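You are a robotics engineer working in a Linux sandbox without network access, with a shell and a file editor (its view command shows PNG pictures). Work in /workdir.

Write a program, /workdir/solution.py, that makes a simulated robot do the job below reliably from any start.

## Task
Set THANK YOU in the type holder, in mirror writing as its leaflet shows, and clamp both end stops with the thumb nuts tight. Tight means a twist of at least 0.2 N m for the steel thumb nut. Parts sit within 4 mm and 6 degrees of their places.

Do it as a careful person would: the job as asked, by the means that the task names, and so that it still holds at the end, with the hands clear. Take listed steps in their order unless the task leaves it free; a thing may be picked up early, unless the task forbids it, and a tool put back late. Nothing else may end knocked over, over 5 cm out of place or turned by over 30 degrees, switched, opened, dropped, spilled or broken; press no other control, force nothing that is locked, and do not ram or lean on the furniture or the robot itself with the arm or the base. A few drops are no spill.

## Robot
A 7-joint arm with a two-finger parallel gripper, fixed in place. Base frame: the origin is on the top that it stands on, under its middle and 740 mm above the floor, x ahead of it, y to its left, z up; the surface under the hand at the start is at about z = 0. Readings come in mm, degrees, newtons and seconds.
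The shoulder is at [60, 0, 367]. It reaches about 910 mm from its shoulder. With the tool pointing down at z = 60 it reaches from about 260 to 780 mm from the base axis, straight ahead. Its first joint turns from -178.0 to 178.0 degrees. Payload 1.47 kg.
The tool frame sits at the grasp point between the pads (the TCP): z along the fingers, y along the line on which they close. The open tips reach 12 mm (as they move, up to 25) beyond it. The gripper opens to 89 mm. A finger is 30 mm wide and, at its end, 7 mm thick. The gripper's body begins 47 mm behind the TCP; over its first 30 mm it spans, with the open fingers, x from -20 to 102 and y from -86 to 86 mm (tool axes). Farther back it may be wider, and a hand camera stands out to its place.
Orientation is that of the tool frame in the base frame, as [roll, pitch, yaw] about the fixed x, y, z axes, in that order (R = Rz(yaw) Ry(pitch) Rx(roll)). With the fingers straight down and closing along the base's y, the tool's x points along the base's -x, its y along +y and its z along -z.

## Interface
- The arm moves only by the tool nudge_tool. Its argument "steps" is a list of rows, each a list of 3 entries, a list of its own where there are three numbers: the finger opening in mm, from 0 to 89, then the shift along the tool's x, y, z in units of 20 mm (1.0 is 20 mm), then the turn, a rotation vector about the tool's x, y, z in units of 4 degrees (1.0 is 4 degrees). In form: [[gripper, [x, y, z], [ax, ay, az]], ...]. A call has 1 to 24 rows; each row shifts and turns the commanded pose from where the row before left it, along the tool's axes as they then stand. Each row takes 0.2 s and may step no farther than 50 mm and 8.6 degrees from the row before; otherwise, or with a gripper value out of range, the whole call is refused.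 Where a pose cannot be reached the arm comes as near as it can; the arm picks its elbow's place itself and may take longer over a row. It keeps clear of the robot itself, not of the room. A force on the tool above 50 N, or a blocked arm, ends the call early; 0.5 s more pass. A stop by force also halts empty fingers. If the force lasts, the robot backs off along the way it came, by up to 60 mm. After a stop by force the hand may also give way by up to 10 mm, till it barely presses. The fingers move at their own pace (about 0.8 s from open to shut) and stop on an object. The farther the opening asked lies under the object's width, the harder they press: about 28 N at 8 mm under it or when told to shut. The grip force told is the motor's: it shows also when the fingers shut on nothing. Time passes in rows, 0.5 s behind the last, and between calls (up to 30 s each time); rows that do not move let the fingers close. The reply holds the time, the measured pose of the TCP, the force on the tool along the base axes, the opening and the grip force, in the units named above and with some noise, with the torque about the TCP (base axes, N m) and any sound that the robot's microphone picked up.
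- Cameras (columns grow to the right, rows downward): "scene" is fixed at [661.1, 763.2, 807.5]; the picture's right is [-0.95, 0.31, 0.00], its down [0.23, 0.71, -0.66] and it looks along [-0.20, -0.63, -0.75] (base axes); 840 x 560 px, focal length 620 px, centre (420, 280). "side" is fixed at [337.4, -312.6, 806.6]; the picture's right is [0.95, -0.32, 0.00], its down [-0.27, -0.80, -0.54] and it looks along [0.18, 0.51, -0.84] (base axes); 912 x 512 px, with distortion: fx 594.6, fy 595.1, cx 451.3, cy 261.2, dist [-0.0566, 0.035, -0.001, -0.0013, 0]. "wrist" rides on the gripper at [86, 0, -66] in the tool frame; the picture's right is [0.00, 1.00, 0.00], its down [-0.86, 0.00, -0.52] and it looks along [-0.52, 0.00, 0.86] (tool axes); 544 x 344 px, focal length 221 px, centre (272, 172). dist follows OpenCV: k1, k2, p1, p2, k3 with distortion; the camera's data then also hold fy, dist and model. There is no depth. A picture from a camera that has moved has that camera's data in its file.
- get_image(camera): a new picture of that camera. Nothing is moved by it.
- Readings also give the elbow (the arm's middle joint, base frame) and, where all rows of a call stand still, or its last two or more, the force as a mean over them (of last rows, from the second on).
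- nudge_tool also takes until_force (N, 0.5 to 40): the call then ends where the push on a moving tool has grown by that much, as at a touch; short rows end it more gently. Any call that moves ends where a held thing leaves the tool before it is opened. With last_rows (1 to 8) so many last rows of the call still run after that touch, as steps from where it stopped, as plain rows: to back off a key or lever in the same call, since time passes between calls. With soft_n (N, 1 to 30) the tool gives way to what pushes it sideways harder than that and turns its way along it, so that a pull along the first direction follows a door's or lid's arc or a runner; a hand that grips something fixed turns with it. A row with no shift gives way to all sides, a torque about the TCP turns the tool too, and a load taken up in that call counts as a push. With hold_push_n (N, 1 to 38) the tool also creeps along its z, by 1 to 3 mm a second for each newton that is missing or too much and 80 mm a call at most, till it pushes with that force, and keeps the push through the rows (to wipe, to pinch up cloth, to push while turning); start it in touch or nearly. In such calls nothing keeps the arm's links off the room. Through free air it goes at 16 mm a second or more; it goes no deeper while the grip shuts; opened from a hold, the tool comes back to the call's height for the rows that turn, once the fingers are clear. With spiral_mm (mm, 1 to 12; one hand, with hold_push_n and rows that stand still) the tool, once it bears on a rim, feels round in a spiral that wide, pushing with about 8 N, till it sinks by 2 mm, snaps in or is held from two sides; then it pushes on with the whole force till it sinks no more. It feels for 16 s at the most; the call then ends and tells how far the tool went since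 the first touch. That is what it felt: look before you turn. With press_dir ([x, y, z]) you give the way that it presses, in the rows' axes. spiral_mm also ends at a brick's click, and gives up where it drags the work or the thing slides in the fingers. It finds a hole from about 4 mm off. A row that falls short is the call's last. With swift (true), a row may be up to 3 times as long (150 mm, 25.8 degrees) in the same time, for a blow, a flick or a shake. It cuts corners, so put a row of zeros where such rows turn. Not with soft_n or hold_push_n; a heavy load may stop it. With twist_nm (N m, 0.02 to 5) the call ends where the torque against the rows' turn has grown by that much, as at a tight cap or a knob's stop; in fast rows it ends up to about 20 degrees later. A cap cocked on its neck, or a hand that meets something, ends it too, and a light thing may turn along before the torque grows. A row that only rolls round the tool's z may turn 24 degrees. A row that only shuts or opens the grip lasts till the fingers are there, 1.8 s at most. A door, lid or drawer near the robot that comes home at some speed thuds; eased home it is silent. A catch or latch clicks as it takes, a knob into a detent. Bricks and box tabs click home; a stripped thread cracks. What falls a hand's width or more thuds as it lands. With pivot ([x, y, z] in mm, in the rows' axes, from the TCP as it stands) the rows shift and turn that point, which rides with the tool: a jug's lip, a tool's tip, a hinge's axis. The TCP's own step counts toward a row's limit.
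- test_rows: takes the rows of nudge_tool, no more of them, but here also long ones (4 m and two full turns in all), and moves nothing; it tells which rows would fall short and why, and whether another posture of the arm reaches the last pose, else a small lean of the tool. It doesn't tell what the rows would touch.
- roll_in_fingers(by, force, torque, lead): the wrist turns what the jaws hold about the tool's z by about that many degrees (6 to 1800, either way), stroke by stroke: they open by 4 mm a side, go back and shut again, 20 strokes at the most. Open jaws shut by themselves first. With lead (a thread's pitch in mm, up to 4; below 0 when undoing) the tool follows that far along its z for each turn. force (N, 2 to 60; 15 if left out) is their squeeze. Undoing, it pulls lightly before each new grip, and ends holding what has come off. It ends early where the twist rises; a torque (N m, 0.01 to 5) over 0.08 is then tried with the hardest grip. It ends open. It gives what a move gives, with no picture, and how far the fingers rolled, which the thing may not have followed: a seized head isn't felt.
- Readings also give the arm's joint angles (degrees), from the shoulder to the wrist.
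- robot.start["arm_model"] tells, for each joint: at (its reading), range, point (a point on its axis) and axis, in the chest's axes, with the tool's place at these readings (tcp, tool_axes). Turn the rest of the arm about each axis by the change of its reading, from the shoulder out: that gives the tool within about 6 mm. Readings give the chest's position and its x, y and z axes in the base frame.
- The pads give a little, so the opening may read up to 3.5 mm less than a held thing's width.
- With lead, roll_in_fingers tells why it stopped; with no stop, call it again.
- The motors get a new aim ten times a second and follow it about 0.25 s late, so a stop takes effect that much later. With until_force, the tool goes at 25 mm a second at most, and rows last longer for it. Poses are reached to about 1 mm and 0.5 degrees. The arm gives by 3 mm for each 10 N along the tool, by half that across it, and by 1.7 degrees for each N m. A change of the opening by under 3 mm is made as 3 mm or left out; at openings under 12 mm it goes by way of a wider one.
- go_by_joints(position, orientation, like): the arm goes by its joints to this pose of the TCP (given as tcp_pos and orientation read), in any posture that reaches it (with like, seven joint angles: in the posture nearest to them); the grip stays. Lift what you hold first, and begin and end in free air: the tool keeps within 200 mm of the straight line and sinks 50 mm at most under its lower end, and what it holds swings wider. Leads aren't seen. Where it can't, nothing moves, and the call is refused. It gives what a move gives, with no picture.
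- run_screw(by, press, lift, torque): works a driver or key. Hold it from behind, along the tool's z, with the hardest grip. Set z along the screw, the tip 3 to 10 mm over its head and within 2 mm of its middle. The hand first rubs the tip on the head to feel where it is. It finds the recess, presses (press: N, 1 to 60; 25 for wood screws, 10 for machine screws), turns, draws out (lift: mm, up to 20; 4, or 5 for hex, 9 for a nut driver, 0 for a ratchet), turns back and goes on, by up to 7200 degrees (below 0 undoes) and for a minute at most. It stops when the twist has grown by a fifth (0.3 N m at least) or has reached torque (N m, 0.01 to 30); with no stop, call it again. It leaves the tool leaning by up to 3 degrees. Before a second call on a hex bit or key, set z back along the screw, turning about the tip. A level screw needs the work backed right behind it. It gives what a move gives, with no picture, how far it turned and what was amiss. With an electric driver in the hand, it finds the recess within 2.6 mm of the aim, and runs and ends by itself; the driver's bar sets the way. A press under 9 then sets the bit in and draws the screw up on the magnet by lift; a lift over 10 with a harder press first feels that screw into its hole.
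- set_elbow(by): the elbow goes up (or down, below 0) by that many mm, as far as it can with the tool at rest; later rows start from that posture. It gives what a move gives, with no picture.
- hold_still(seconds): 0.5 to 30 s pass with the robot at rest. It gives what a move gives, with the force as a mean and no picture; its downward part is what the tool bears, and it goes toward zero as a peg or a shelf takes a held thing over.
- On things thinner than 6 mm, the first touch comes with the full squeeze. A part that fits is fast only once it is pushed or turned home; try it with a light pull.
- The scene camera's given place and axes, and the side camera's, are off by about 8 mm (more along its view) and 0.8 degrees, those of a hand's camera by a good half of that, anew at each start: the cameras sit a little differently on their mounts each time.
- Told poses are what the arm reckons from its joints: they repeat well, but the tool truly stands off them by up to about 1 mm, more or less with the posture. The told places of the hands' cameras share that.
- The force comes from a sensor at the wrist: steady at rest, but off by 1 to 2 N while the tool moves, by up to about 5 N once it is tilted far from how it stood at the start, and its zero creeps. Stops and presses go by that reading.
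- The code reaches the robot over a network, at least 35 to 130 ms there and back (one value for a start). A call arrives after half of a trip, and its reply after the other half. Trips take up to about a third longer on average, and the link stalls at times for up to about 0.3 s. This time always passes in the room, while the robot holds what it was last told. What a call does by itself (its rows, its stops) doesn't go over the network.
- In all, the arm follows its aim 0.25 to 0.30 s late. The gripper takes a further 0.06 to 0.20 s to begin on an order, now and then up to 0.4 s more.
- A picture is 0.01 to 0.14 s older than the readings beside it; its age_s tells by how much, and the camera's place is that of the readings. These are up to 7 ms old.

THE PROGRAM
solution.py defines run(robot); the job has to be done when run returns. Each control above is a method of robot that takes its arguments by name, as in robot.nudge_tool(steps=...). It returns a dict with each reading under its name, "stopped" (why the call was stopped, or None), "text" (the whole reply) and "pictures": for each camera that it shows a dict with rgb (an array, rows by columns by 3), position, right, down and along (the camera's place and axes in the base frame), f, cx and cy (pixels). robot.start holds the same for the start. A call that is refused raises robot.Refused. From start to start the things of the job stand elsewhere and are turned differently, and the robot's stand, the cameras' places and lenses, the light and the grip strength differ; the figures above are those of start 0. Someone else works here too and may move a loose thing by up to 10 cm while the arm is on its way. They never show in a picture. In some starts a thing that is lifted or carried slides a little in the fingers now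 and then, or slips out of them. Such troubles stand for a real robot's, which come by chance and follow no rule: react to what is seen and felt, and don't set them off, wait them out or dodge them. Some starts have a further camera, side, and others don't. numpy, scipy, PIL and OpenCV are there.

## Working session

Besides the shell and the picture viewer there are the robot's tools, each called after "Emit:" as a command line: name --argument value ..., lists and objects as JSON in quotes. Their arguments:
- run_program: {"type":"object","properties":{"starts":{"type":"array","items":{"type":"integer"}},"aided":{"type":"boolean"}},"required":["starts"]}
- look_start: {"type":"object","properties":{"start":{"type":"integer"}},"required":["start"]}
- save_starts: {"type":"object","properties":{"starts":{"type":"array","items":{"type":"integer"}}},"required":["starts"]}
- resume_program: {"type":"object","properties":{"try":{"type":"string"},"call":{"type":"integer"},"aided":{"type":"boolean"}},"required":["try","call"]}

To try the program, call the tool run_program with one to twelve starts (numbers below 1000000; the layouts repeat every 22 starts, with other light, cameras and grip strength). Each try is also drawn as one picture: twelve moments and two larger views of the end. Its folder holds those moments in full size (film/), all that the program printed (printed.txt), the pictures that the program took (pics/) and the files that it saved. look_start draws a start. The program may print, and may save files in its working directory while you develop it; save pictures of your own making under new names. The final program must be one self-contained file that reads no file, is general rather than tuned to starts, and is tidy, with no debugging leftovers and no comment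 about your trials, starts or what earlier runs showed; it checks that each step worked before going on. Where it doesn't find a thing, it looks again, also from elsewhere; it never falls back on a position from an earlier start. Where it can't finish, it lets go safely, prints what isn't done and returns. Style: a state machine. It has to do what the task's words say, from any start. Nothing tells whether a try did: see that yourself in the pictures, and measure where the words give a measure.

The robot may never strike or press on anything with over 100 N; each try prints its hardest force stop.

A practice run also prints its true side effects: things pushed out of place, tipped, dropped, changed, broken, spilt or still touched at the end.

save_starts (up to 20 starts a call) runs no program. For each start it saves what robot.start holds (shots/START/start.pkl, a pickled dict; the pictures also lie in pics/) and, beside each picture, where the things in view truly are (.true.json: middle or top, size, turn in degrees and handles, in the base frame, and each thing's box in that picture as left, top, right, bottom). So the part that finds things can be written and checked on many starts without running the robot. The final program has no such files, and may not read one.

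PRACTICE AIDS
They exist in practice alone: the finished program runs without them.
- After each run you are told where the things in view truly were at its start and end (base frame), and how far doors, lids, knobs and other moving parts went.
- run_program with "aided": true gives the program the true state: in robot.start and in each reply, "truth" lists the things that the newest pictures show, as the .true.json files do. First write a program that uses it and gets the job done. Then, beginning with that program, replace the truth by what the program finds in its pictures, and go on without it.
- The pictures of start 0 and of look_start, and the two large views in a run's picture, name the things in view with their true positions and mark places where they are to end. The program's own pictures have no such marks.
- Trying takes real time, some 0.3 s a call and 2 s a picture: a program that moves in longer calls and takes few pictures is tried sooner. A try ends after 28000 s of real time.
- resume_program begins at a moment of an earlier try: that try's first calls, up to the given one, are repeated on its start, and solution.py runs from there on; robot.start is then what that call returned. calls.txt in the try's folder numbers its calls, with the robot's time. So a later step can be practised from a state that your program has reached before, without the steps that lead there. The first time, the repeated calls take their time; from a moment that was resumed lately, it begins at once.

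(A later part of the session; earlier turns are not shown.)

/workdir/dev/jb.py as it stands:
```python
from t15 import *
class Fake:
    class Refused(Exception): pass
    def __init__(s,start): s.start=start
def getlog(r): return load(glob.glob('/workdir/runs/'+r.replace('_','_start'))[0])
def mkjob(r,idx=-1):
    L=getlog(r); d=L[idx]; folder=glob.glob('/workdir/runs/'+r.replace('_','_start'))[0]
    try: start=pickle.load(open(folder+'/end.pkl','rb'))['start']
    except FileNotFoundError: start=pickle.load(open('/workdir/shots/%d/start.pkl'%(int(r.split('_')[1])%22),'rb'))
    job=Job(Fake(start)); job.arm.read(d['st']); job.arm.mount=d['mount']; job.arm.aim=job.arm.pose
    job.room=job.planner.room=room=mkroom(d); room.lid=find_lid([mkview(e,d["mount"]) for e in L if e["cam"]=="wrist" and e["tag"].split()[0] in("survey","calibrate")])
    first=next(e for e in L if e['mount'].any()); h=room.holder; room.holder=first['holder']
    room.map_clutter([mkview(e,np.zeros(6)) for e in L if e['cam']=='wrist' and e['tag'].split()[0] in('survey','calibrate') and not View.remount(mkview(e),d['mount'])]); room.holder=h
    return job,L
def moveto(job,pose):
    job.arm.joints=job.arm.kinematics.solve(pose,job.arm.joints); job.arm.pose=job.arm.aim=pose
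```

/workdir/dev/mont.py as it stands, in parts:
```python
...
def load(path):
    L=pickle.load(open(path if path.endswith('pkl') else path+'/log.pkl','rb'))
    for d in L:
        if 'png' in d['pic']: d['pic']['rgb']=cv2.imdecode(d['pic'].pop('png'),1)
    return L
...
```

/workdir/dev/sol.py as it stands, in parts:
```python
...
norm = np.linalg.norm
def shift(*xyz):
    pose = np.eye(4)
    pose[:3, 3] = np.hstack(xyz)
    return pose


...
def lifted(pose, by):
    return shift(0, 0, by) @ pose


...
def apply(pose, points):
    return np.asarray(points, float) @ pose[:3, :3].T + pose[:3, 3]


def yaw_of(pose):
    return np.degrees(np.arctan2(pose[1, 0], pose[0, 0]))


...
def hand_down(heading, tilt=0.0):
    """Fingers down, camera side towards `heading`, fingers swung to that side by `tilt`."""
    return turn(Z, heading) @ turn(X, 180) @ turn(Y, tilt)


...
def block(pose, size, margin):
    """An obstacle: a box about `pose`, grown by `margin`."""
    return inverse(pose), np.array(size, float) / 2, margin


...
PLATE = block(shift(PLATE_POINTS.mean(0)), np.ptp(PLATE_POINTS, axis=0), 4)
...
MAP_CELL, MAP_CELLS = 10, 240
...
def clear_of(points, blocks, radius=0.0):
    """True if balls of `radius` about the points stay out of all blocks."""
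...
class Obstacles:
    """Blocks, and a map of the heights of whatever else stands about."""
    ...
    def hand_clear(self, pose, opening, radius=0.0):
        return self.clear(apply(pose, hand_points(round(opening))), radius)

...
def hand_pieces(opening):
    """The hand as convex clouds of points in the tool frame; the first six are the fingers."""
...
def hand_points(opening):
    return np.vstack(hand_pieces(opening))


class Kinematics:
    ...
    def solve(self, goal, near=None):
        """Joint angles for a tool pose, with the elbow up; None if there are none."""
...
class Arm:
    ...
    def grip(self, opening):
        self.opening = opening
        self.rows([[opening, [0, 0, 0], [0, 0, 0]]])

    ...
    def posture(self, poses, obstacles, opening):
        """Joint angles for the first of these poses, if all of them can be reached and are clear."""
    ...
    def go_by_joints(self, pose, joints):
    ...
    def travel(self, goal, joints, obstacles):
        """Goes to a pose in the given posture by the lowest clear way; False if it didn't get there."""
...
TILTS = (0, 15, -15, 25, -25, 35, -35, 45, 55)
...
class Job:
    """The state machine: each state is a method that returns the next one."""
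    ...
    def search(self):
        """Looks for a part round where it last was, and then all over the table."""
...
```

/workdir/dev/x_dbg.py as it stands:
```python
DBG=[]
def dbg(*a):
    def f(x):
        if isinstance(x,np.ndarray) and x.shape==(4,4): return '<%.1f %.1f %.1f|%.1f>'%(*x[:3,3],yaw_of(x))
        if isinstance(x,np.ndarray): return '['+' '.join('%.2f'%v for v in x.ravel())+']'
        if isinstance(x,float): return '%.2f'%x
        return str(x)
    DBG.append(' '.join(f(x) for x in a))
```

View /workdir/runs/042_start82/film.png

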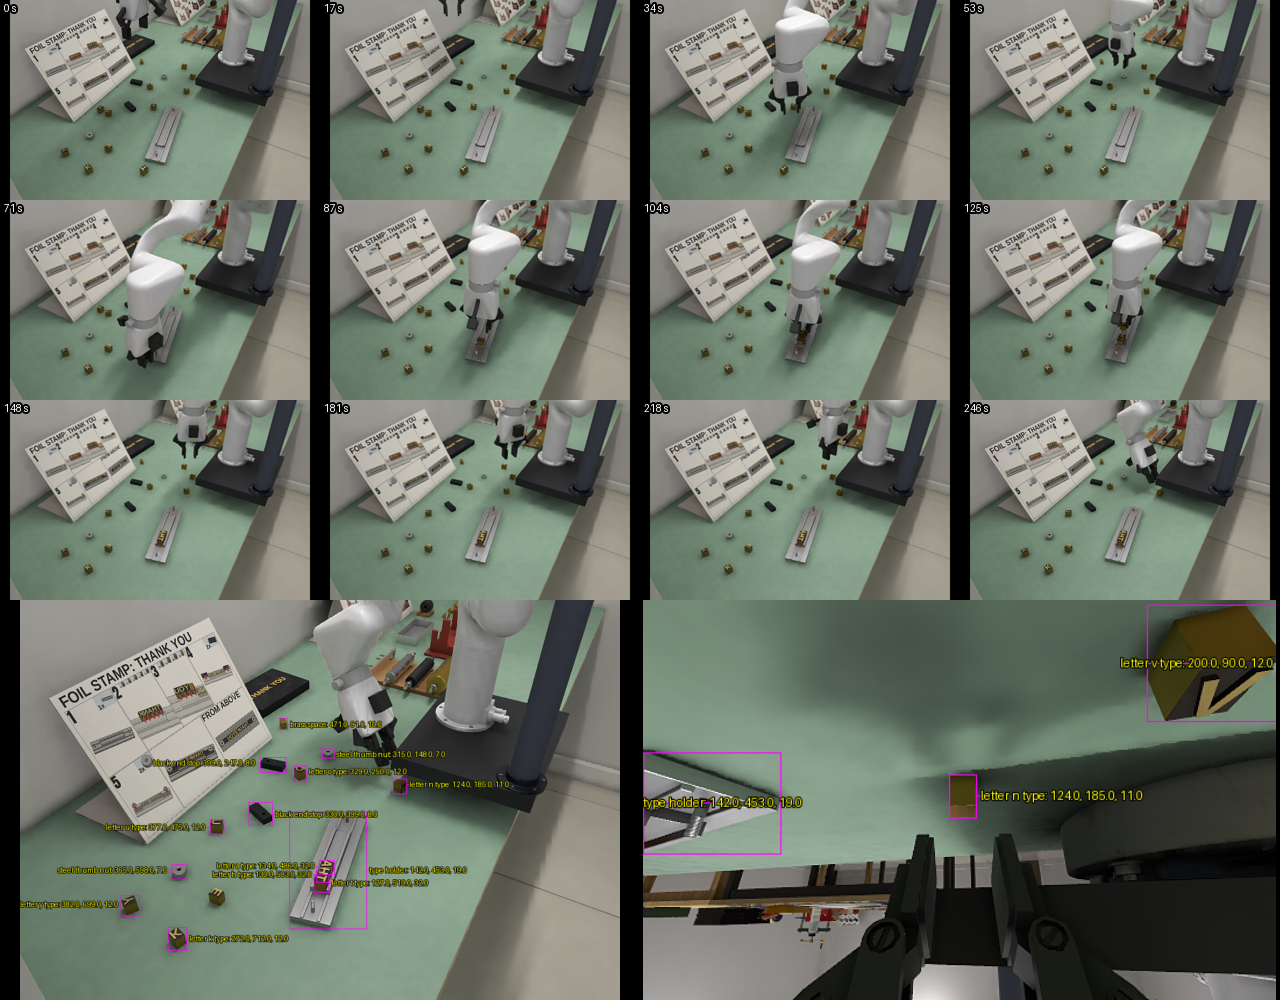

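```bash
cd /workdir/dev; cat src/60_robot.py; cat src/30_arm.py; python3 - <<'E'
from jb import *
L=getlog('042_82')
print(type(L), len(L)); 
e=L[96]; print({k:(type(v)) for k,v in e.items()})
E
```

```text
# ---------------------------------------------------------------- moving

class Stuck(Exception):
    """The job cannot go on."""


class Slipped(Exception):
    """What the fingers held is gone."""


class Arm:
    """The robot's controls, and the search for clear ways."""

    CAMERA = np.array([86.0, 0.0, -66.0])

    def __init__(self, robot):
        self.robot = robot
        self.kinematics = Kinematics(robot.start)
        self.mount = np.zeros(6)
        self.load = None
        self.read(robot.start)
        self.opening = min(self.width, 89)
        self.aim = self.pose

    def read(self, reply):
        self.pose = shift(reply["tcp_pos"])
        self.pose[:3, :3] = Rotation.from_euler("xyz", reply["orientation"], degrees=True).as_matrix()
        self.joints = np.array(reply["joint angles"])
        self.width = reply["gripper_width"]
        self.twist = reply["ft_torque"][2]
        self.force = np.array(reply["wrist_force"])  #D
        self.stopped = reply["stopped"]
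        if self.stopped:
            self.aim = self.pose
        if self.load is not None and (self.width < 8 or "left the tool" in (self.stopped or "")):
            self.load, self.aim = None, self.pose
            raise Slipped

    def rows(self, rows, **options):
        self.read(self.robot.nudge_tool(steps=rows, **options))

    def grip(self, opening):
        self.opening = opening
        self.rows([[opening, [0, 0, 0], [0, 0, 0]]])

    def slide(self, goal, step=20.0, **options):
        """A straight move from the commanded pose; False if it was stopped."""
        way, twist = goal[:3, 3] - self.aim[:3, 3], turn_between(self.aim, goal)
        count = int(max(1, np.ceil(norm(way) / step), np.ceil(norm(twist) / 6)))
        rows = []
        for i in range(count):
            axes = self.aim[:3, :3] @ Rotation.from_rotvec(twist * i / count, degrees=True).as_matrix()
            rows.append([self.opening, (way @ axes / count / 20).tolist(), (twist / count / 4).tolist()])
        for first in range(0, count, 24):
            self.rows(rows[first:first + 24], **options)
            if self.stopped:
                return False
        self.aim = goal
        return True

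    def roll(self, degrees, step=24, sink=0.0, **options):
        """Turns the hand about its own axis, sinking so many mm a row; False if it was stopped."""
        count = int(np.ceil(abs(degrees) / step))
        if count:
            self.rows([[self.opening, [0, 0, sink / 20], [0, 0, degrees / count / 4]]] * count, **options)
            self.aim = self.pose
        return not (count and self.stopped)

    def feel_in(self):
        """Lets what bears on a rim feel its way round until it sinks in."""
        self.rows([[self.opening, [0, 0, 0], [0, 0, 0]]] * 4, hold_push_n=6, spiral_mm=3)
        self.aim = self.pose

    def look(self):
        view = View(self.robot.get_image(camera="wrist")["pictures"]["wrist"], self.mount, self.pose, self.width)
        for piece in hand_pieces(self.width)[:6]:
            view.usable &= ~view.mask(apply(self.pose, piece), 5 if self.mount.any() else 18)
        return view

    def posture(self, poses, obstacles, opening):
        """Joint angles for the first of these poses, if all of them can be reached and are clear."""
        if not all(obstacles.hand_clear(pose, opening) for pose in poses):
            return None
        found = [None]
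        for pose in poses:
            joints = self.kinematics.solve(pose, found[-1])
            if joints is None or not obstacles.arm_clear(self.kinematics.links(joints)):
                return None
            found.append(joints)
        return found[1] if np.ptp(found[1:], axis=0).max() < 45 else None

    def reachable(self, poses, obstacles):
        """(pose, joints) for those of these poses that can be reached and are clear."""
        postures = ((pose, self.posture([pose], obstacles, self.width)) for pose in poses)
        return (entry for entry in postures if entry[1] is not None)

    def effort(self, joints):
        """How long the way to this posture is."""
        return norm((joints - self.joints) * (1.5, 1.5, 1, 1, 0.7, 0.7, 0.45))

    def leg(self, start, end, obstacles):
        """Stops along a straight way in joint space, or None if that way isn't clear."""
        count = int(norm((end - start) * (3, 3, 3, 2, 1, 1, 0.7)) / 9) + 2
        track = []
        for i, joints in enumerate(np.linspace(start, end, count + 1)[1:-1]):
            pose = self.kinematics.forward(joints)[0]
            slack = min(8, i, count - 2 - i)
            if not (obstacles.hand_clear(pose, self.width, slack) and obstacles.arm_clear(self.kinematics.links(joints))
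                    and (self.load is None or obstacles.clear(apply(pose, self.load), slack))):
                return None
            track.append(pose[:3, 3])
        ends = [self.kinematics.forward(joints)[0][:3, 3] for joints in (start, end)]
        middle = track[len(track) // 2]
        if norm(middle - np.mean(ends, axis=0)) < 130 and middle[2] > min(ends[0][2], ends[1][2]) - 30:
            return [end]
        half = (start + end) / 2
        first, second = self.leg(start, half, obstacles), self.leg(half, end, obstacles)
        return first and second and first + second

    def raised(self, joints, height, obstacles):
        """A posture about above the given one that a clear leg leads to."""
        pose = self.kinematics.forward(joints)[0]
        if pose[2, 3] >= height:
            return joints
        outward = np.r_[pose[:2, 3] - SHOULDER, 0] / norm(pose[:2, 3] - SHOULDER)
        for out in (0, -40, 40, -90, 90, -160):
            above = self.kinematics.solve(shift(out * outward + (height - pose[2, 3]) * Z) @ pose, joints)
            if above is not None and abs(above[6] - joints[6]) < 90 and self.leg(joints, above, obstacles):
                return above
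        return None

    def route(self, joints, height, unfolded, obstacles):
        """Stops along a clear way at this height at least, if need be by way of an unfolded arm."""
        vias = [self.raised(self.joints, height, obstacles), self.raised(joints, height, obstacles)]
        if vias[0] is None or vias[1] is None:
            return None
        if unfolded:
            vias[1:1] = [np.r_[via[0], UNFOLDED, via[6]] for via in vias]
        stops = [self.joints, *vias, joints]
        legs = [self.leg(a, b, obstacles) for a, b in zip(stops, stops[1:]) if a is not b]
        return sum(legs, []) if all(legs) else None

    def go_by_joints(self, pose, joints):
        angles = Rotation.from_matrix(pose[:3, :3]).as_euler("xyz", degrees=True)
        self.read(self.robot.go_by_joints(position=pose[:3, 3].tolist(), orientation=angles.tolist(),
                                          like=joints.tolist()))
        self.aim = self.pose.copy()
        if not self.stopped:
            self.aim[:3, 3] = pose[:3, 3]
        return not self.stopped

    def travel(self, goal, joints, obstacles):
        """Goes to a pose in the given posture by the lowest clear way; False if it didn't get there."""
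        for unfolded in (False, True):
            routes = (self.route(joints, height, unfolded, obstacles) for height in (0, 115, 150, 220, 320)[unfolded:])
            stops = next(filter(None, routes), None)
            if stops:
                poses = [self.kinematics.forward(stop)[0] for stop in stops[:-1]] + [goal]
                with contextlib.suppress(self.robot.Refused):
                    return all(map(self.go_by_joints, poses, stops))
        return False

    def viewpoints(self, target, distance, slant, obstacles, headings):
        """Clear poses that show a point in the upper middle of the picture, about `slant` off plumb; best first."""
        found = []
        for heading, tilt in itertools.product(headings, (0, 18, -12, -24, 35, 55)):
            axes = hand_down(heading, tilt)
            ray = apply(axes @ turn(Y, -18), Z)
            camera = target - distance * ray
            if not clear_of(np.linspace(camera, target, 25), [PLATE], 16):
                continue
            pose = shift(camera - apply(axes, self.CAMERA)) @ axes
            joints = self.posture([pose], obstacles, self.width) if obstacles.hand_clear(pose, self.width, 8) else None
            if joints is not None:
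                found.append((self.effort(joints) + 4 * abs(18 - tilt - slant), pose, joints))
        return [entry[1:] for entry in sorted(found, key=lambda entry: entry[0])]


# ---------------------------------------------------------------- arm and room

SHOULDER = np.array([60.0, 0.0])
JOINT_RESERVE = (5, 5, 5, 2.5, 5, 5, 10)
UNFOLDED = (-8, 0, 122, 0, 55)  # joints 2 to 6 of a posture that is far from all limits


def block(pose, size, margin):
    """An obstacle: a box about `pose`, grown by `margin`."""
    return inverse(pose), np.array(size, float) / 2, margin


PLATE_POINTS = grid(np.linspace(-140, 135, 15), np.linspace(-135, 215, 15), (70, 100))
FOOT_POINTS = circles(114, 0, 10)
PLATE = block(shift(PLATE_POINTS.mean(0)), np.ptp(PLATE_POINTS, axis=0), 4)
POLE = block(shift(-100, 170, 550), (0, 0, 900), 42)
COLUMN = block(shift(60, 0, 230), (0, 0, 260), 72)
TABLE = block(shift(0, 0, -500), (4000, 4000, 1000), 1.5)
STAND = [PLATE, POLE, COLUMN, TABLE]
MAP_CELL, MAP_CELLS = 10, 240


def map_cells(points):
    return tuple(np.clip(np.rint(points[:, :2] / MAP_CELL).astype(int) + MAP_CELLS // 2, 0, MAP_CELLS - 1).T)


def clear_of(points, blocks, radius=0.0):
    """True if balls of `radius` about the points stay out of all blocks."""
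    frames, halves, margins = (np.array(column) for column in zip(*blocks))
    middle = points.mean(0)
    away = norm(np.maximum(abs(frames[:, :3, :3] @ middle + frames[:, :3, 3]) - halves, 0), axis=1)
    near = np.nonzero(away < norm(points - middle, axis=1).max() + margins + radius)[0]
    for i in near[np.argsort(away[near])]:
        outside = np.maximum(abs(apply(frames[i], points)) - halves[i], 0)
        if (outside ** 2).sum(1).min() < (margins[i] + radius) ** 2:
            return False
    return True


class Obstacles:
    """Blocks, and a map of the heights of whatever else stands about."""

    def __init__(self, blocks, heights):
        self.blocks, self.heights = blocks, heights

    def clear(self, points, radius=0.0, stand=STAND):
        heights = self.heights[map_cells(points)]
        return (not ((heights > 0) & (points[:, 2] - radius < heights)).any()
                and clear_of(points, stand + self.blocks, radius))

    def hand_clear(self, pose, opening, radius=0.0):
        return self.clear(apply(pose, hand_points(round(opening))), radius)

    def arm_clear(self, links):
        return self.clear(links, 48, [POLE, TABLE])


def finger_reach(opening):
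    """How far the finger tips stand beyond the TCP."""
    return np.interp(opening, (0, 12, 24, 37, 55, 70, 89), (24.5, 25.5, 25.6, 24.6, 22.1, 18.9, 12.5))


def hand_pieces(opening):
    """The hand as convex clouds of points in the tool frame; the first six are the fingers."""
    tip, pad, knuckle = finger_reach(opening), opening / 2, 58 + opening / 3
    across = np.linspace(-15, 15, 5)
    ends, roots, links = [], [], []
    for side in (np.array([1, 1, 1]), np.array([1, -1, 1])):
        ends.append(grid(across, (pad, pad + 7), np.linspace(tip, tip - 17, 3)) * side)
        roots.append(grid(across, (pad, pad + 14), np.linspace(tip - 19, tip - 40, 3)) * side)
        spine = [(pad + 16, tip - 33), (pad + 4, tip - 45), (pad / 2 + 31, -20), (pad / 3 + 46, -30),
                 (knuckle - 2, -40), (knuckle, -50), (knuckle, -70), (10, -60)]
        links.append(np.array([(x, y, z) for x in (-8, 8) for y, z in spine]) * side)
    body = np.vstack([grid((-half, 0, half), (-50, -25, 0, 25, 50), (z,))
                      for half, z in ((21, -47), (26, -70), (31, -100), (38, -140), (38, -200))])
    box = grid((-58, -33), (-17, 0, 17), (-85, -108, -130))
    camera = np.vstack([grid((72, 87, 103), (-16, 0, 16), (-61, -80, -100)), grid((55,), (0,), (-115,))])
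    return ends + roots + links + [body, box, camera]


@functools.lru_cache(maxsize=None)
def hand_points(opening):
    return np.vstack(hand_pieces(opening))


class Kinematics:
    def __init__(self, start):
        model, chest = start["arm_model"], np.array(start["chest position"])
        self.at = np.array(model["at"])
        self.low, self.high = np.array(model["range"]).T + np.outer((1, -1), JOINT_RESERVE)
        self.points = np.array(model["point"]) + chest
        self.axes = np.array(model["axis"]) / norm(model["axis"], axis=1, keepdims=True)
        self.tool = shift(np.array(model["tcp"]) + chest)
        self.tool[:3, :3] = np.array(model["tool_axes"]).T

    def forward(self, joints):
        """The tool's pose, and a point on and the direction of each joint's axis."""
        pose, points, axes = np.eye(4), [], []
        for point, axis, angle in zip(self.points, self.axes, joints - self.at):
            points.append(apply(pose, point))
            axes.append(pose[:3, :3] @ axis)
            step = turn(axis, angle)
            step[:3, 3] = point - step[:3, :3] @ point
            pose = pose @ step
        return pose @ self.tool, np.array(points), np.array(axes)

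    def solve(self, goal, near=None):
        """Joint angles for a tool pose, with the elbow up; None if there are none."""
        wrist = apply(goal, -250 * Z)
        if norm(wrist - self.points[1]) > 740:
            return None
        joints = near
        if near is None:
            bearing = np.degrees(np.arctan2(wrist[1], wrist[0] - SHOULDER[0]))
            joints = np.array([bearing, 20, 0, 115, 0, 45, wrap(bearing - yaw_of(goal))])
        freedom = np.array([1, 1, 0.3, 1, 1, 1, 1])
        for _ in range(40):
            pose, points, axes = self.forward(joints)
            twist = pose[:3, :3] @ np.radians(turn_between(pose, goal))
            error = np.r_[goal[:3, 3] - pose[:3, 3], 200 * twist]
            if norm(error) < 0.5:
                joints = np.r_[joints[:6], wrap(joints[6])]
                return joints if (joints > self.low).all() and (joints < self.high).all() else None
            jacobian = np.vstack([np.cross(axes, pose[:3, 3] - points).T, 200 * axes.T]) * freedom
            step = freedom * (jacobian.T @ np.linalg.solve(jacobian @ jacobian.T + 60 * np.eye(6), error))
            joints = joints + np.degrees(step) * min(1, 0.4 / abs(step).max())
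        return None

    def links(self, joints):
        """Points along the forearm and the wrist."""
        pose, points, _ = self.forward(joints)
        return np.vstack([np.linspace(points[3], points[5], 5), apply(pose, [-220 * Z, -280 * Z])])


<class 'list'> 50Traceback (most recent call last):
  File "<stdin>", line 4, in <module>
IndexError: list index out of range
```

```bash
cd /workdir; sed -n 92,164p runs/042_start82/calls.txt | cut -c1-330; cat dev/src/../x_tap.py 2>/dev/null | head -80
```

```text
92 135.2 s get_image
93 137.3 s go_by_joints
94 137.4 s get_image
95 138.5 s nudge_tool
96 139.8 s nudge_tool
97 141.1 s nudge_tool
98 142.3 s nudge_tool
99 143.6 s nudge_tool
100 145.1 s go_by_joints
101 145.2 s get_image
102 148.1 s go_by_joints
103 148.2 s get_image
104 150.0 s go_by_joints
105 150.2 s get_image
106 151.6 s go_by_joints
107 156.1 s go_by_joints
108 157.3 s go_by_joints
109 157.4 s get_image
110 161.0 s go_by_joints
111 161.1 s get_image
112 169.6 s go_by_joints
113 169.8 s get_image
114 170.9 s nudge_tool
115 172.1 s nudge_tool
116 173.4 s nudge_tool
117 174.7 s nudge_tool
118 176.7 s nudge_tool
119 178.2 s go_by_joints
120 178.3 s get_image
121 180.8 s go_by_joints
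122 180.9 s get_image
123 183.0 s go_by_joints
124 183.1 s get_image
125 184.2 s go_by_joints
126 186.7 s go_by_joints
127 187.9 s go_by_joints
128 188.0 s get_image
129 189.2 s go_by_joints
130 193.7 s go_by_joints
131 195.0 s go_by_joints
132 195.1 s get_image
133 200.3 s go_by_joints
134 203.7 s go_by_joints
135 204.8 s go_by_joints
136 204.9 s get_image
137 206.0 s nudge_tool
138 208.3 s nudge_tool
139 209.6 s nudge_tool
140 211.1 s nudge_tool
141 212.5 s nudge_tool
142 213.6 s nudge_tool
143 215.1 s go_by_joints
144 215.2 s get_image
145 217.7 s go_by_joints
146 217.8 s get_image
147 219.7 s go_by_joints
148 219.8 s get_image
149 220.9 s go_by_joints
150 221.0 s get_image
151 227.1 s go_by_joints
152 227.2 s get_image
153 231.0 s go_by_joints
154 231.1 s get_image
155 232.4 s nudge_tool
156 234.2 s go_by_joints
157 234.3 s get_image
158 235.3 s nudge_tool
159 237.5 s nudge_tool
160 239.0 s nudge_tool
161 239.9 s nudge_tool
162 243.7 s nudge_tool
163 244.8 s nudge_tool
164 246.0 s nudge_tool
import pickle,traceback,time
LOG=[]; SEEN=set()
class Tap:
    def __init__(s,r): s.r=r; s.start=r.start; s.Refused=r.Refused; s.last=r.start; s.n=0; s.job=None
    def __getattr__(s,n):
        def f(**k):
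            s.n+=1
            try: r=getattr(s.r,n)(**k)
            except s.r.Refused as e: dbg('  REFUSED',n,str(e)[:150]); raise
            if n=='get_image':
                p=dict(r['pictures'][k['camera']]); p['png']=cv2.imencode('.png',p.pop('rgb'))[1]
                LOG.append(dict(pic=p,truth=r.get('truth'),tag=STATE[0],cam=k['camera'],mount=s.job.arm.mount.copy(),holder=s.job.room.holder,grasp=s.job.grasp and s.job.grasp.tool,things=[(t.name,t.pose) for t in s.job.room.things],built=len(s.job.room.built),leaflet=s.job.room.leaflet,
                    st={a:b for a,b in s.last.items() if a not in('pictures','truth','arm_model')}))
                dbg('  pic',len(LOG)-1,'call',s.n)
            elif 'tcp_pos' in r:
                s.last=r
                if r['stopped']: dbg('  stopped',n,r['stopped'][:62],r['tcp_pos'],r['wrist_force'])
                if 'hear' in r['text'] or 'sound' in r['text']: dbg('  SOUND',[l for l in r['text'].split('\n') if 'hear' in l or 'sound' in l])
            return r
        return f
STATE=['']
def run(robot):
    tap=Tap(robot); job=tap.job=Job(tap)
    try: job.run()
    except Exception: traceback.print_exc(); dbg(traceback.format_exc())
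    dbg('END clock',tap.last['clock'],'calls',tap.n,'pics',len(LOG),'cpu',time.process_time())
    pickle.dump(LOG,open('log.pkl','wb')); pickle.dump(dict(start={k:v for k,v in robot.start.items() if k!='pictures'},last={k:v for k,v in tap.last.items() if k!='pictures'}),open('end.pkl','wb')); open('dbg.txt','w').write('\n'.join(DBG)+'\n')
    print('; '.join(l[2:40].replace('the ','') for l in DBG if l.startswith('!') and not l.startswith(('! felt','! exam')) and 'awkw' not in l)[-300:])
```

```bash
cd /workdir/dev; cat jb.py; python3 - <<'E'
from jb import *
L=getlog('042_82')
for i in (30,31,36,37,42,43,49):
    d=L[i]; st=d['st']
    print(i,d['tag'],st['tcp_pos'],st['orientation'],st['joint angles'],st['gripper_width'])
    if d['grasp'] is not None: print('   grasp',d['grasp'][:3,3].round(1), d['grasp'][:3,2].round(2))
    print('   ',[ (t['centre'],t.get('turn')) for t in d['truth'] if 'letter n' in t['name']])
    if i in (30,36,42,49): print(st['text'])
E
```

```text
from t15 import *
class Fake:
    class Refused(Exception): pass
    def __init__(s,start): s.start=start
def getlog(r): return load(glob.glob('/workdir/runs/'+r.replace('_','_start'))[0])
def mkjob(r,idx=-1):
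    L=getlog(r); d=L[idx]; folder=glob.glob('/workdir/runs/'+r.replace('_','_start'))[0]
    try: start=pickle.load(open(folder+'/end.pkl','rb'))['start']
    except FileNotFoundError: start=pickle.load(open('/workdir/shots/%d/start.pkl'%(int(r.split('_')[1])%22),'rb'))
    job=Job(Fake(start)); job.arm.read(d['st']); job.arm.mount=d['mount']; job.arm.aim=job.arm.pose
    job.room=job.planner.room=room=mkroom(d); room.lid=find_lid([mkview(e,d["mount"]) for e in L if e["cam"]=="wrist" and e["tag"].split()[0] in("survey","calibrate")])
    first=next(e for e in L if e['mount'].any()); h=room.holder; room.holder=first['holder']
    room.map_clutter([mkview(e,np.zeros(6)) for e in L if e['cam']=='wrist' and e['tag'].split()[0] in('survey','calibrate') and not View.remount(mkview(e),d['mount'])]); room.holder=h
    return job,L
def moveto(job,pose):
    job.arm.joints=job.arm.kinematics.solve(pose,job.arm.joints); job.arm.pose=job.arm.aim=pose
30 approach N [178.5, 200.9, 83.5] [-179.8, 0.1, 45.1] [60.9, -2.2, -1.1, 175.6, 1.5, 6.7, 13.1] 31.1
   grasp [ 0.   0.  22.1] [ 0.  0. -1.]
    [([179.0, 201.0, 12.0], None)]
clock: 137.3
tcp_pos: [178.5, 200.9, 83.5]
orientation: [-179.8, 0.1, 45.1]
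wrist_force: [0.3, 0.0, 0.2]
ft_torque: [0.01, 0.05, 0.0]
gripper_width: 31.1
grasp_force: 0.0
joint angles: [60.9, -2.2, -1.1, 175.6, 1.5, 6.7, 13.1]
elbow: [80.9, 35.1, 661.9]
chest position: [0.0, -0.1, 367.0]
chest axes: [[1.0, 0.0, 0.0], [0.0, 1.0, 0.0], [0.0, 0.0, 1.0]]
31 search N [179.0, 200.8, 200.4] [179.9, -0.2, 45.2] [59.1, -39.2, 0.4, 172.8, 0.2, 46.2, 14.1] 31.9
   grasp [ 0.   0.  22.1] [ 0.  0. -1.]
    [([179.0, 201.0, 12.0], None)]
36 approach N [179.0, 200.7, 83.5] [179.9, 0.1, 44.9] [60.7, -2.1, -1.6, 175.6, -1.1, 6.6, 15.4] 31.9
   grasp [ 0.   0.  22.1] [ 0. -0. -1.]
    [([179.0, 201.0, 12.0], None)]
clock: 169.6
tcp_pos: [179.0, 200.7, 83.5]
orientation: [179.9, 0.1, 44.9]
wrist_force: [0.0, -0.1, -0.2]
ft_torque: [0.02, 0.01, 0.0]
gripper_width: 31.9
grasp_force: 0.0
joint angles: [60.7, -2.1, -1.6, 175.6, -1.1, 6.6, 15.4]
elbow: [81.9, 36.0, 662.0]
chest position: [0.0, -0.1, 367.0]
chest axes: [[1.0, 0.0, 0.0], [0.0, 1.0, 0.0], [0.0, 0.0, 1.0]]
37 search N [179.5, 200.8, 199.8] [179.9, -0.1, 44.4] [59.0, -38.9, 0.4, 172.7, 0.2, 46.1, 14.7] 31.9
   grasp [ 0.   0.  22.1] [ 0. -0. -1.]
    [([179.0, 201.0, 12.0], None)]
42 approach N [183.1, 204.1, 78.9] [180.0, 0.0, 44.9] [60.9, 0.4, -1.9, 174.4, 0.3, 5.3, 13.8] 31.9
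   grasp [ 0.  -4.  17.6] [ 0.  0. -1.]
    [([179.0, 201.0, 12.0], None)]
clock: 204.8
tcp_pos: [183.1, 204.1, 78.9]
orientation: [180.0, 0.0, 44.9]
wrist_force: [0.1, -0.5, -0.1]
ft_torque: [0.07, 0.02, 0.0]
gripper_width: 31.9
grasp_force: 0.0
joint angles: [60.9, 0.4, -1.9, 174.4, 0.3, 5.3, 13.8]
elbow: [87.9, 46.9, 660.0]
chest position: [0.0, -0.1, 367.0]
chest axes: [[1.0, 0.0, 0.0], [0.0, 1.0, 0.0], [0.0, 0.0, 1.0]]
43 search N [179.0, 200.6, 200.6] [179.8, -0.1, 69.8] [58.7, -39.2, 0.9, 172.8, 0.6, 46.3, -10.8] 36.7
   grasp [ 0.  -4.  16.7] [ 0.  0. -1.]
    [([124.0, 185.0, 11.0], None)]
49 approach N [169.6, 173.8, 75.5] [-179.9, 34.8, -13.6] [34.5, 9.8, 2.9, 161.3, 42.2, 40.6, 11.1] 31.9
   grasp [  0.  -16.1  23. ] [-0.    0.57 -0.82]
    [([124.0, 185.0, 11.0], None)]
clock: 234.2
tcp_pos: [169.6, 173.8, 75.5]
orientation: [-179.9, 34.8, -13.6]
wrist_force: [-0.6, 1.6, 0.3]
ft_torque: [-0.2, -0.06, 0.13]
gripper_width: 31.9
grasp_force: 0.0
joint angles: [34.5, 9.8, 2.9, 161.3, 42.2, 40.6, 11.1]
elbow: [142.0, 60.0, 647.0]
chest position: [0.0, -0.1, 367.0]
chest axes: [[1.0, -0.0001, 0.0], [0.0001, 1.0, 0.0], [0.0, 0.0, 1.0]]
```

```bash
cd /workdir; cp solution.py dev/solution_tap_bak.py; cat > solution.py <<'E'
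def run(robot):
    r=robot.test_rows(steps=[[32,[0,0,0.25],[0,0,0]]]*11)
    print(r['text'])
    r=robot.nudge_tool(steps=[[32,[0,0,1.0],[0,0,0]]])
    print(r['text'])
    r=robot.nudge_tool(steps=[[32,[0,0,0.19],[0,0,0]]]*8,until_force=6)
    print(r['text'], r['stopped'])
    r=robot.test_rows(steps=[[32,[0,0,0.25],[0,0,0]]]*5)
    print(r['text'], r.keys())
E
```

```text
(no output)
```

Emit:
resume_program --try "042_start82" --call 94 --aided true

```text
start 82: the program ran to its end; ended at 140 s after 4 calls; force stops 0; side effects: none; picture: runs/043_start82/film.png
truly, at the start (base frame, mm): type holder middle [142.0, 453.0, 19.0], turned -77.0 degrees; letter t type middle [121.0, 632.0, 12.0], turned -17.0 degrees; letter h type middle [247.0, 358.0, 12.0], turned -75.0 degrees; letter a type middle [418.0, 472.0, 12.0], turned -178.0 degrees; letter n type middle [179.0, 201.0, 12.0], turned 135.0 degrees; letter k type middle [272.0, 712.0, 12.0], turned 74.0 degrees; brass space middle [471.0, 91.0, 10.0], turned 44.0 degrees; letter y type middle [382.0, 699.0, 12.0], turned -31.0 degrees; letter o type middle [329.0, 250.0, 12.0], turned -117.0 degrees; letter u type middle [377.0, 475.0, 12.0], turned 118.0 degrees; black end stop middle [330.0, 399.0, 8.0], turned 158.0 degrees; black end stop middle [399.0, 247.0, 8.0], turned 11.0 degrees; steel thumb nut middle [365.0, 598.0, 7.0], turned 175.0 degrees; steel thumb nut middle [315.0, 148.0, 7.0], turned -30.0 degrees; type leaflet middle [559.0, 362.0, 133.0], turned -90.0 degrees; letter e type middle [270.0, 615.0, 12.0], turned -87.0 degrees
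truly, at the end (base frame, mm): type holder middle [142.0, 453.0, 19.0], turned -77.0 degrees; letter t type middle [127.0, 519.0, 32.0], turned 103.0 degrees; letter h type middle [130.0, 503.0, 32.0], turned 103.0 degrees; letter a type middle [134.0, 486.0, 32.0], turned 103.0 degrees; letter n type middle [179.0, 201.0, 12.0], turned 135.0 degrees; letter k type middle [272.0, 712.0, 12.0], turned 74.0 degrees; brass space middle [471.0, 91.0, 10.0], turned 44.0 degrees; letter y type middle [382.0, 699.0, 12.0], turned -31.0 degrees; letter o type middle [329.0, 250.0, 12.0], turned -117.0 degrees; letter u type middle [377.0, 475.0, 12.0], turned 118.0 degrees; black end stop middle [330.0, 399.0, 8.0], turned 158.0 degrees; black end stop middle [399.0, 247.0, 8.0], turned 11.0 degrees; steel thumb nut middle [365.0, 598.0, 7.0], turned 175.0 degrees; steel thumb nut middle [315.0, 148.0, 7.0], turned -30.0 degrees; letter v type middle [200.0, 90.0, 12.0], turned -90.0 degrees; letter r type middle [270.0, 30.0, 12.0], turned -90.0 degrees
would fall short: row 7, 8, 9, 10, 11 (row 7: the arm would meet the robot's body; short by 5.0 mm and 0.0 degrees; no clear posture reaches the last pose from here; it does with the tool turned by [11.0, 11.0, 0.0] degrees about the base axes)
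clock: 138.4
tcp_pos: [178.2, 200.9, 63.4]
orientation: [-179.8, 0.2, 45.2]
wrist_force: [0.7, 0.3, 0.0]
ft_torque: [-0.06, 0.09, 0.01]
gripper_width: 31.1
grasp_force: 0.2
joint angles: [59.0, 5.8, 2.1, 174.4, 5.8, 0.0, 10.1]
elbow: [100.0, 71.0, 653.0]
joints allow a turn about the tool's z of: [80.0, -10.0]
chest position: [0.0, -0.1, 367.0]
chest axes: [[1.0, 0.0, 0.0], [0.0, 1.0, 0.0], [0.0, 0.0, 1.0]]
clock: 139.6
tcp_pos: [178.0, 200.9, 56.5]
orientation: [-179.8, 0.2, 45.3]
wrist_force: [0.3, -0.4, 0.3]
ft_torque: [0.06, 0.06, 0.0]
gripper_width: 31.1
grasp_force: 0.1
joint angles: [58.1, 8.5, 3.0, 174.0, 5.8, -2.3, 10.0]
elbow: [107.9, 82.0, 649.2]
out of reach, approached as far as the arm can: row 3 (row 3: the arm would meet the robot's body; short by 4.0 mm and 0.0 degrees)
joints allow a turn about the tool's z of: [70.0, 0.0]
chest position: [0.0, -0.1, 367.0]
chest axes: [[1.0, 0.0, 0.0], [0.0, 1.0, 0.0], [0.0, 0.0, 1.0]] None
would fall short: row 1, 2, 3, 4, 5 (row 1: the arm would meet the robot's body; short by 5.0 mm and 0.0 degrees; no clear posture reaches the last pose from here; it does with the tool turned by [11.0, 11.0, 0.0] degrees about the base axes) dict_keys(['stopped', 'text', 'would fall short', 'truth', 'pictures'])
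```

```bash
cd /workdir/dev; cat build.py; cat > x_probe.py <<'E'
import re,pickle
def run(robot):
    job=Job(robot); arm=job.arm; arm.grip(32); out=[]
    rng=np.random.default_rng(0)
    obst=Obstacles([],np.zeros((MAP_CELLS,MAP_CELLS)))
    n=0
    while n<70:
        side=rng.integers(3)
        yaw=rng.uniform(-180,180); tilt=rng.choice(TILTS)
        edge,way=[((135,rng.uniform(130,215)),(-1,0)),((rng.uniform(-20,135),215),(0,-1)),((135,215),(-0.707,-0.707))][side]
        way=np.r_[way,0]
        z=rng.uniform(30,70)
        pose=shift(np.r_[edge,z]-way*10)@hand_down(yaw,tilt)
        k=0
        while not clear_of(apply(pose,hand_points(32)),[PLATE],40): pose=shift(-2*way)@pose
        pose=shift(0,0,0)@pose
        j=arm.posture([pose,shift(way*45)@pose],Obstacles([],obst.heights),32) if False else arm.kinematics.solve(pose)
        if j is None or arm.kinematics.solve(shift(way*45)@pose,j) is None or not obst.hand_clear(pose,32): continue
        up=lifted(pose,0)
        n+=1
        # one long row to there (from a safe pose above), then short ones
        safe=shift(-way*60+np.array([0,0,120]))@pose
        js=arm.kinematics.solve(safe,j)
        if js is None: continue
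        try: arm.go_by_joints(lifted(arm.pose,0),arm.joints); ok=arm.travel(safe,js,Obstacles([block(shift(0,0,0),(4000,4000,120),0)][:0]+[block(shift(900,0,0),(900,4000,600),0)],obst.heights))
        except robot.Refused: continue
        if not ok: continue
        R=arm.aim[:3,:3]
        rows=[[32,((pose-arm.aim)[:3,3]@R/20).tolist(),[0,0,0]]]+[[32,(way*3@R/20).tolist(),[0,0,0]]]*23
        t=robot.test_rows(steps=rows)['text']
        m=re.search(r'\(row (\d+): ([^;]*);',t)
        out.append((pose,way,t))
    pickle.dump(out,open('probe.pkl','wb')); print(len(out), out[0][2])
E
python3 build.py x_probe.py
```

```text
import glob,sys,re
def build(extra=(),out='/workdir/dev/sol.py',debug=True):
    s=''.join(open(f).read().rstrip('\n')+'\n\n\n' for f in sorted(glob.glob('/workdir/dev/src/*.py')))
    s=s.rstrip('\n')+'\n'
    if not debug: s=''.join(l for l in s.splitlines(True) if not l.rstrip().endswith('#D'))
    for e in extra: s+='\n\n'+open('/workdir/dev/'+e).read()
    open(out,'w').write(s)
if __name__=='__main__':
    build(['x_dbg.py'])
    if len(sys.argv)>1:
        ex=[e for e in sys.argv[1:] if e!='-']
        build((['x_dbg.py'] if ex else [])+ex,'/workdir/solution.py',bool(ex))
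```

Emit:
run_program --starts '[82]' --aided true

```text
start 82: the program ran to its end; ended at 261 s after 214 calls; force stops 0; side effects: none; picture: runs/044_start82/film.png
truly, at the start (base frame, mm): type holder middle [142.0, 453.0, 19.0], turned -77.0 degrees; letter t type middle [121.0, 632.0, 12.0], turned -17.0 degrees; letter h type middle [247.0, 358.0, 12.0], turned -75.0 degrees; letter a type middle [418.0, 472.0, 12.0], turned -178.0 degrees; letter n type middle [179.0, 201.0, 12.0], turned 135.0 degrees; letter k type middle [272.0, 712.0, 12.0], turned 74.0 degrees; brass space middle [471.0, 91.0, 10.0], turned 44.0 degrees; letter y type middle [382.0, 699.0, 12.0], turned -31.0 degrees; letter o type middle [329.0, 250.0, 12.0], turned -117.0 degrees; letter u type middle [377.0, 475.0, 12.0], turned 118.0 degrees; black end stop middle [330.0, 399.0, 8.0], turned 158.0 degrees; black end stop middle [399.0, 247.0, 8.0], turned 11.0 degrees; steel thumb nut middle [365.0, 598.0, 7.0], turned 175.0 degrees; steel thumb nut middle [315.0, 148.0, 7.0], turned -30.0 degrees; type leaflet middle [559.0, 362.0, 133.0], turned -90.0 degrees; letter e type middle [270.0, 615.0, 12.0], turned -87.0 degrees
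truly, at the end (base frame, mm): type holder middle [142.0, 453.0, 19.0], turned -77.0 degrees; letter t type middle [121.0, 632.0, 12.0], turned -17.0 degrees; letter h type middle [247.0, 358.0, 12.0], turned -75.0 degrees; letter a type middle [418.0, 472.0, 12.0], turned -178.0 degrees; letter n type middle [179.0, 201.0, 12.0], turned 135.0 degrees; letter k type middle [272.0, 712.0, 12.0], turned 74.0 degrees; brass space middle [471.0, 91.0, 10.0], turned 44.0 degrees; letter y type middle [382.0, 699.0, 12.0], turned -31.0 degrees; letter o type middle [329.0, 250.0, 12.0], turned -117.0 degrees; letter u type middle [377.0, 475.0, 12.0], turned 118.0 degrees; black end stop middle [330.0, 399.0, 8.0], turned 158.0 degrees; black end stop middle [399.0, 247.0, 8.0], turned 11.0 degrees; steel thumb nut middle [365.0, 598.0, 7.0], turned 175.0 degrees; steel thumb nut middle [315.0, 148.0, 7.0], turned -30.0 degrees; letter v type middle [200.0, 90.0, 12.0], turned -90.0 degrees; type leaflet middle [559.0, 362.0, 133.0], turned -90.0 degrees
68 would fall short: row 17, 18, 19, 20, 21, 22, 23, 24 (row 17: the arm would meet the robot's body; short by 4.0 mm and 0.0 degrees; no clear posture reaches the last pose from here; it does with the tool turned by [-19.0, 22.0, 8.0] degrees about the base axes)
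```

```bash
cd /workdir/dev; cat > t50.py <<'E'
from sol import *
import pickle,re
out=pickle.load(open('/workdir/runs/044_start82/probe.pkl','rb'))
def dist(points,b=PLATE):
    return norm(np.maximum(abs(apply(b[0],points))-b[1],0),axis=1).min()
res=[]
for pose,way,t in out:
    m=re.search(r'\(row (\d+): ([^;]*);',t)
    if not m: print('none',t[:80]); continue
    k=int(m.group(1))-1
    last=shift(way*3*(k-1))@pose
    ds=[dist(apply(last,p)) for p in hand_pieces(32)]
    i=int(np.argmin(ds)); P=hand_pieces(32)[i]; j=norm(np.maximum(abs(apply(PLATE[0],apply(last,P)))-PLATE[1],0),axis=1).argmin()
    res.append((ds[i],i,P[j].round(),k,last[:3,3].round(),round(yaw_of(last)),last[2,2].round(2),m.group(2)[:40]))
for r in sorted(res,key=lambda r:r[0]): print(np.round(r[0],1),*r[1:])
E
python3 t50.py
```

```text
none every row is in reach
none every row is in reach
none every row is in reach
none every row is in reach
none every row is in reach
0.0 4 [ -8.  69. -50.] 17 [125. 283.  44.] -5 -0.97 the arm would meet the robot's body
0.0 4 [  8.  69. -50.] 16 [ 16. 278.  32.] -18 -0.97 the arm would meet the robot's body
0.0 8 [ 103.  -16. -100.] 17 [261. 136.  33.] 154 -0.91 the arm would meet the robot's body
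0.0 8 [103. -16. -80.] 18 [234. 149.  42.] 140 -0.97 the arm would meet the robot's body
0.0 5 [ -8. -69. -70.] 18 [187. 267.  32.] 160 -0.82 the arm would meet the robot's body
0.0 5 [ -8. -67. -40.] 17 [  8. 281.  65.] 178 -0.91 the arm would meet the robot's body
0.0 5 [ -8. -67. -40.] 17 [ 55. 283.  63.] 167 -0.97 the arm would meet the robot's body
0.0 6 [-21. -50. -47.] 22 [182. 207.  40.] 78 -0.97 the arm would meet the robot's body
0.0 4 [ -8.  67. -40.] 21 [168. 248.  56.] -38 -0.91 the arm would meet the robot's body
0.0 7 [ -58.  -17. -108.] 21 [122. 331.  63.] 93 -0.71 the arm would meet the robot's body
0.0 7 [ -58.  -17. -130.] 19 [ 78. 339.  44.] 100 -0.71 the arm would meet the robot's body
0.0 4 [ -8.  67. -40.] 18 [ -3. 236.  55.] 62 -0.91 the arm would meet the robot's body
0.0 5 [ -8. -67. -40.] 18 [ 37. 236.  53.] 124 -0.82 the arm would meet the robot's body
0.0 5 [ -8. -67. -40.] 17 [ 21. 267.  30.] 135 -1.0 the arm would meet the robot's body
0.0 4 [ -8.  67. -40.] 22 [163. 243.  56.] -34 -0.91 the arm would meet the robot's body
0.0 5 [ -8. -67. -40.] 17 [ 84. 253.  53.] 130 -0.97 the arm would meet the robot's body
0.0 4 [  8.  69. -50.] 16 [ 35. 280.  39.] -10 -0.91 the arm would meet the robot's body
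0.0 4 [  8.  67. -40.] 20 [174. 254.  55.] -44 -0.91 the arm would meet the robot's body
0.0 5 [ -8. -67. -40.] 18 [181. 261.  35.] 148 -0.82 the arm would meet the robot's body
0.1 6 [-21.  50. -47.] 18 [138. 173.  34.] -14 -0.82 the arm would meet the robot's body
0.2 5 [  8. -69. -50.] 16 [184. 264.  47.] 131 -0.97 the arm would meet the robot's body
0.5 5 [ -8. -32.  -8.] 23 [167. 209.  59.] 76 -0.82 the arm would meet the robot's body
0.7 4 [  8.  67. -40.] 17 [131. 269.  61.] -25 -0.91 the arm would meet the robot's body
0.7 5 [  8. -69. -50.] 17 [183. 263.  54.] 154 -0.97 the arm would meet the robot's body
0.8 4 [ -8.  69. -50.] 16 [202. 203.  50.] -83 -0.97 the arm would meet the robot's body
0.8 4 [ -8.  67. -40.] 21 [166. 246.  51.] -40 -0.82 the arm would meet the robot's body
0.8 6 [-21.   0. -47.] 21 [135. 215.  41.] 75 -0.91 the arm would meet the robot's body
0.9 4 [  8.  69. -50.] 16 [208. 196.  53.] -98 -0.91 the arm would meet the robot's body
1.0 4 [ -8.  69. -50.] 16 [196. 195.  34.] -74 -0.82 the arm would meet the robot's body
1.0 4 [  8.  69. -70.] 16 [208. 198.  41.] -96 -0.91 the arm would meet the robot's body
1.0 6 [-21. -50. -47.] 16 [132. 226.  47.] 92 -0.97 the arm would meet the robot's body
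1.1 4 [  8.  67. -40.] 17 [-14. 287.  59.] -21 -0.91 the arm would meet the robot's body
1.3 6 [ 26.  50. -70.] 18 [178. 258.  36.] -92 -0.97 the arm would meet the robot's body
1.3 7 [-58. -17. -85.] 16 [212. 215.  48.] 43 -0.91 the arm would meet the robot's body
1.3 5 [ -8. -67. -40.] 17 [ 89. 243.  63.] 127 -0.82 the arm would meet the robot's body
1.4 2 [-15.  30.  -5.] 18 [158. 142.  60.] -25 -0.82 the arm would meet the robot's body
1.5 6 [-21.  50. -47.] 18 [ 80. 244.  54.] 77 -1.0 the arm would meet the robot's body
1.5 6 [-26.  25. -70.] 23 [156. 236.  31.] 12 -1.0 the arm would meet the robot's body
1.5 4 [  8.  51. -30.] 20 [188. 179.  70.] -91 -1.0 the arm would meet the robot's body
1.6 6 [-21. -25. -47.] 20 [156. 236.  50.] 85 -1.0 the arm would meet the robot's body
1.8 4 [ -8.  67. -40.] 18 [ 69. 252.  62.] 60 -1.0 the arm would meet the robot's body
1.9 6 [-21.  50. -47.] 19 [131. 263.  34.] 29 -1.0 the arm would meet the robot's body
1.9 4 [  8.  67. -40.] 17 [ 10. 271.  61.] -24 -0.97 the arm would meet the robot's body
1.9 2 [-15.  30.  -5.] 18 [154. 234.  58.] -13 -0.91 the arm would meet the robot's body
2.3 5 [ -8. -51. -30.] 17 [163. 158.  49.] 41 -0.82 the arm would meet the robot's body
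2.4 2 [-15.  30.  -5.] 18 [154. 234.  64.] -10 -0.91 the arm would meet the robot's body
2.8 2 [-15.  30. -15.] 18 [ 82. 238.  57.] 80 -1.0 the arm would meet the robot's body
3.2 7 [ -58.  -17. -130.] 19 [ 14. 339.  52.] 104 -0.71 the arm would meet the robot's body
3.4 6 [-21.   0. -47.] 17 [142. 222.  47.] 27 -0.97 the arm would meet the robot's body
3.7 3 [-15. -30.  -5.] 17 [ 54. 231.  65.] 91 -0.91 the arm would meet the robot's body
4.0 3 [ 15. -30.  -5.] 19 [149. 229.  56.] 179 -0.91 the arm would meet the robot's body
4.1 2 [-15.  16.  -5.] 21 [139. 219.  54.] 21 -0.82 the arm would meet the robot's body
4.2 4 [  8.  69. -50.] 16 [184. 264.  54.] -39 -0.97 the arm would meet the robot's body
4.3 3 [-15. -16. -15.] 18 [152. 202.  46.] 34 -0.91 the arm would meet the robot's body
4.4 6 [-21. -25. -47.] 23 [170. 250.  60.] 75 -0.91 the arm would meet the robot's body
4.5 4 [  8.  69. -50.] 16 [184. 264.  53.] -38 -0.97 the arm would meet the robot's body
4.5 6 [-21. -50. -47.] 23 [158. 238.  65.] 81 -0.97 the arm would meet the robot's body
4.5 3 [-15. -30.  -5.] 18 [154. 169.  60.] 9 -0.82 the arm would meet the robot's body
5.0 2 [-15.  30. -15.] 21 [143. 223.  47.] -1 -0.82 the arm would meet the robot's body
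5.3 6 [ 21. -50. -47.] 18 [167. 247.  43.] 158 -0.97 the arm would meet the robot's body
6.7 8 [103. -16. -80.] 15 [259. 132.  40.] 158 -0.97 the arm would meet the robot's body
7.5 8 [103. -16. -80.] 15 [119. 345.  68.] -114 -0.91 the arm would meet the robot's body
9.2 6 [-21.  25. -47.] 21 [159. 239.  69.] 9 -0.97 the arm would meet the robot's body
```

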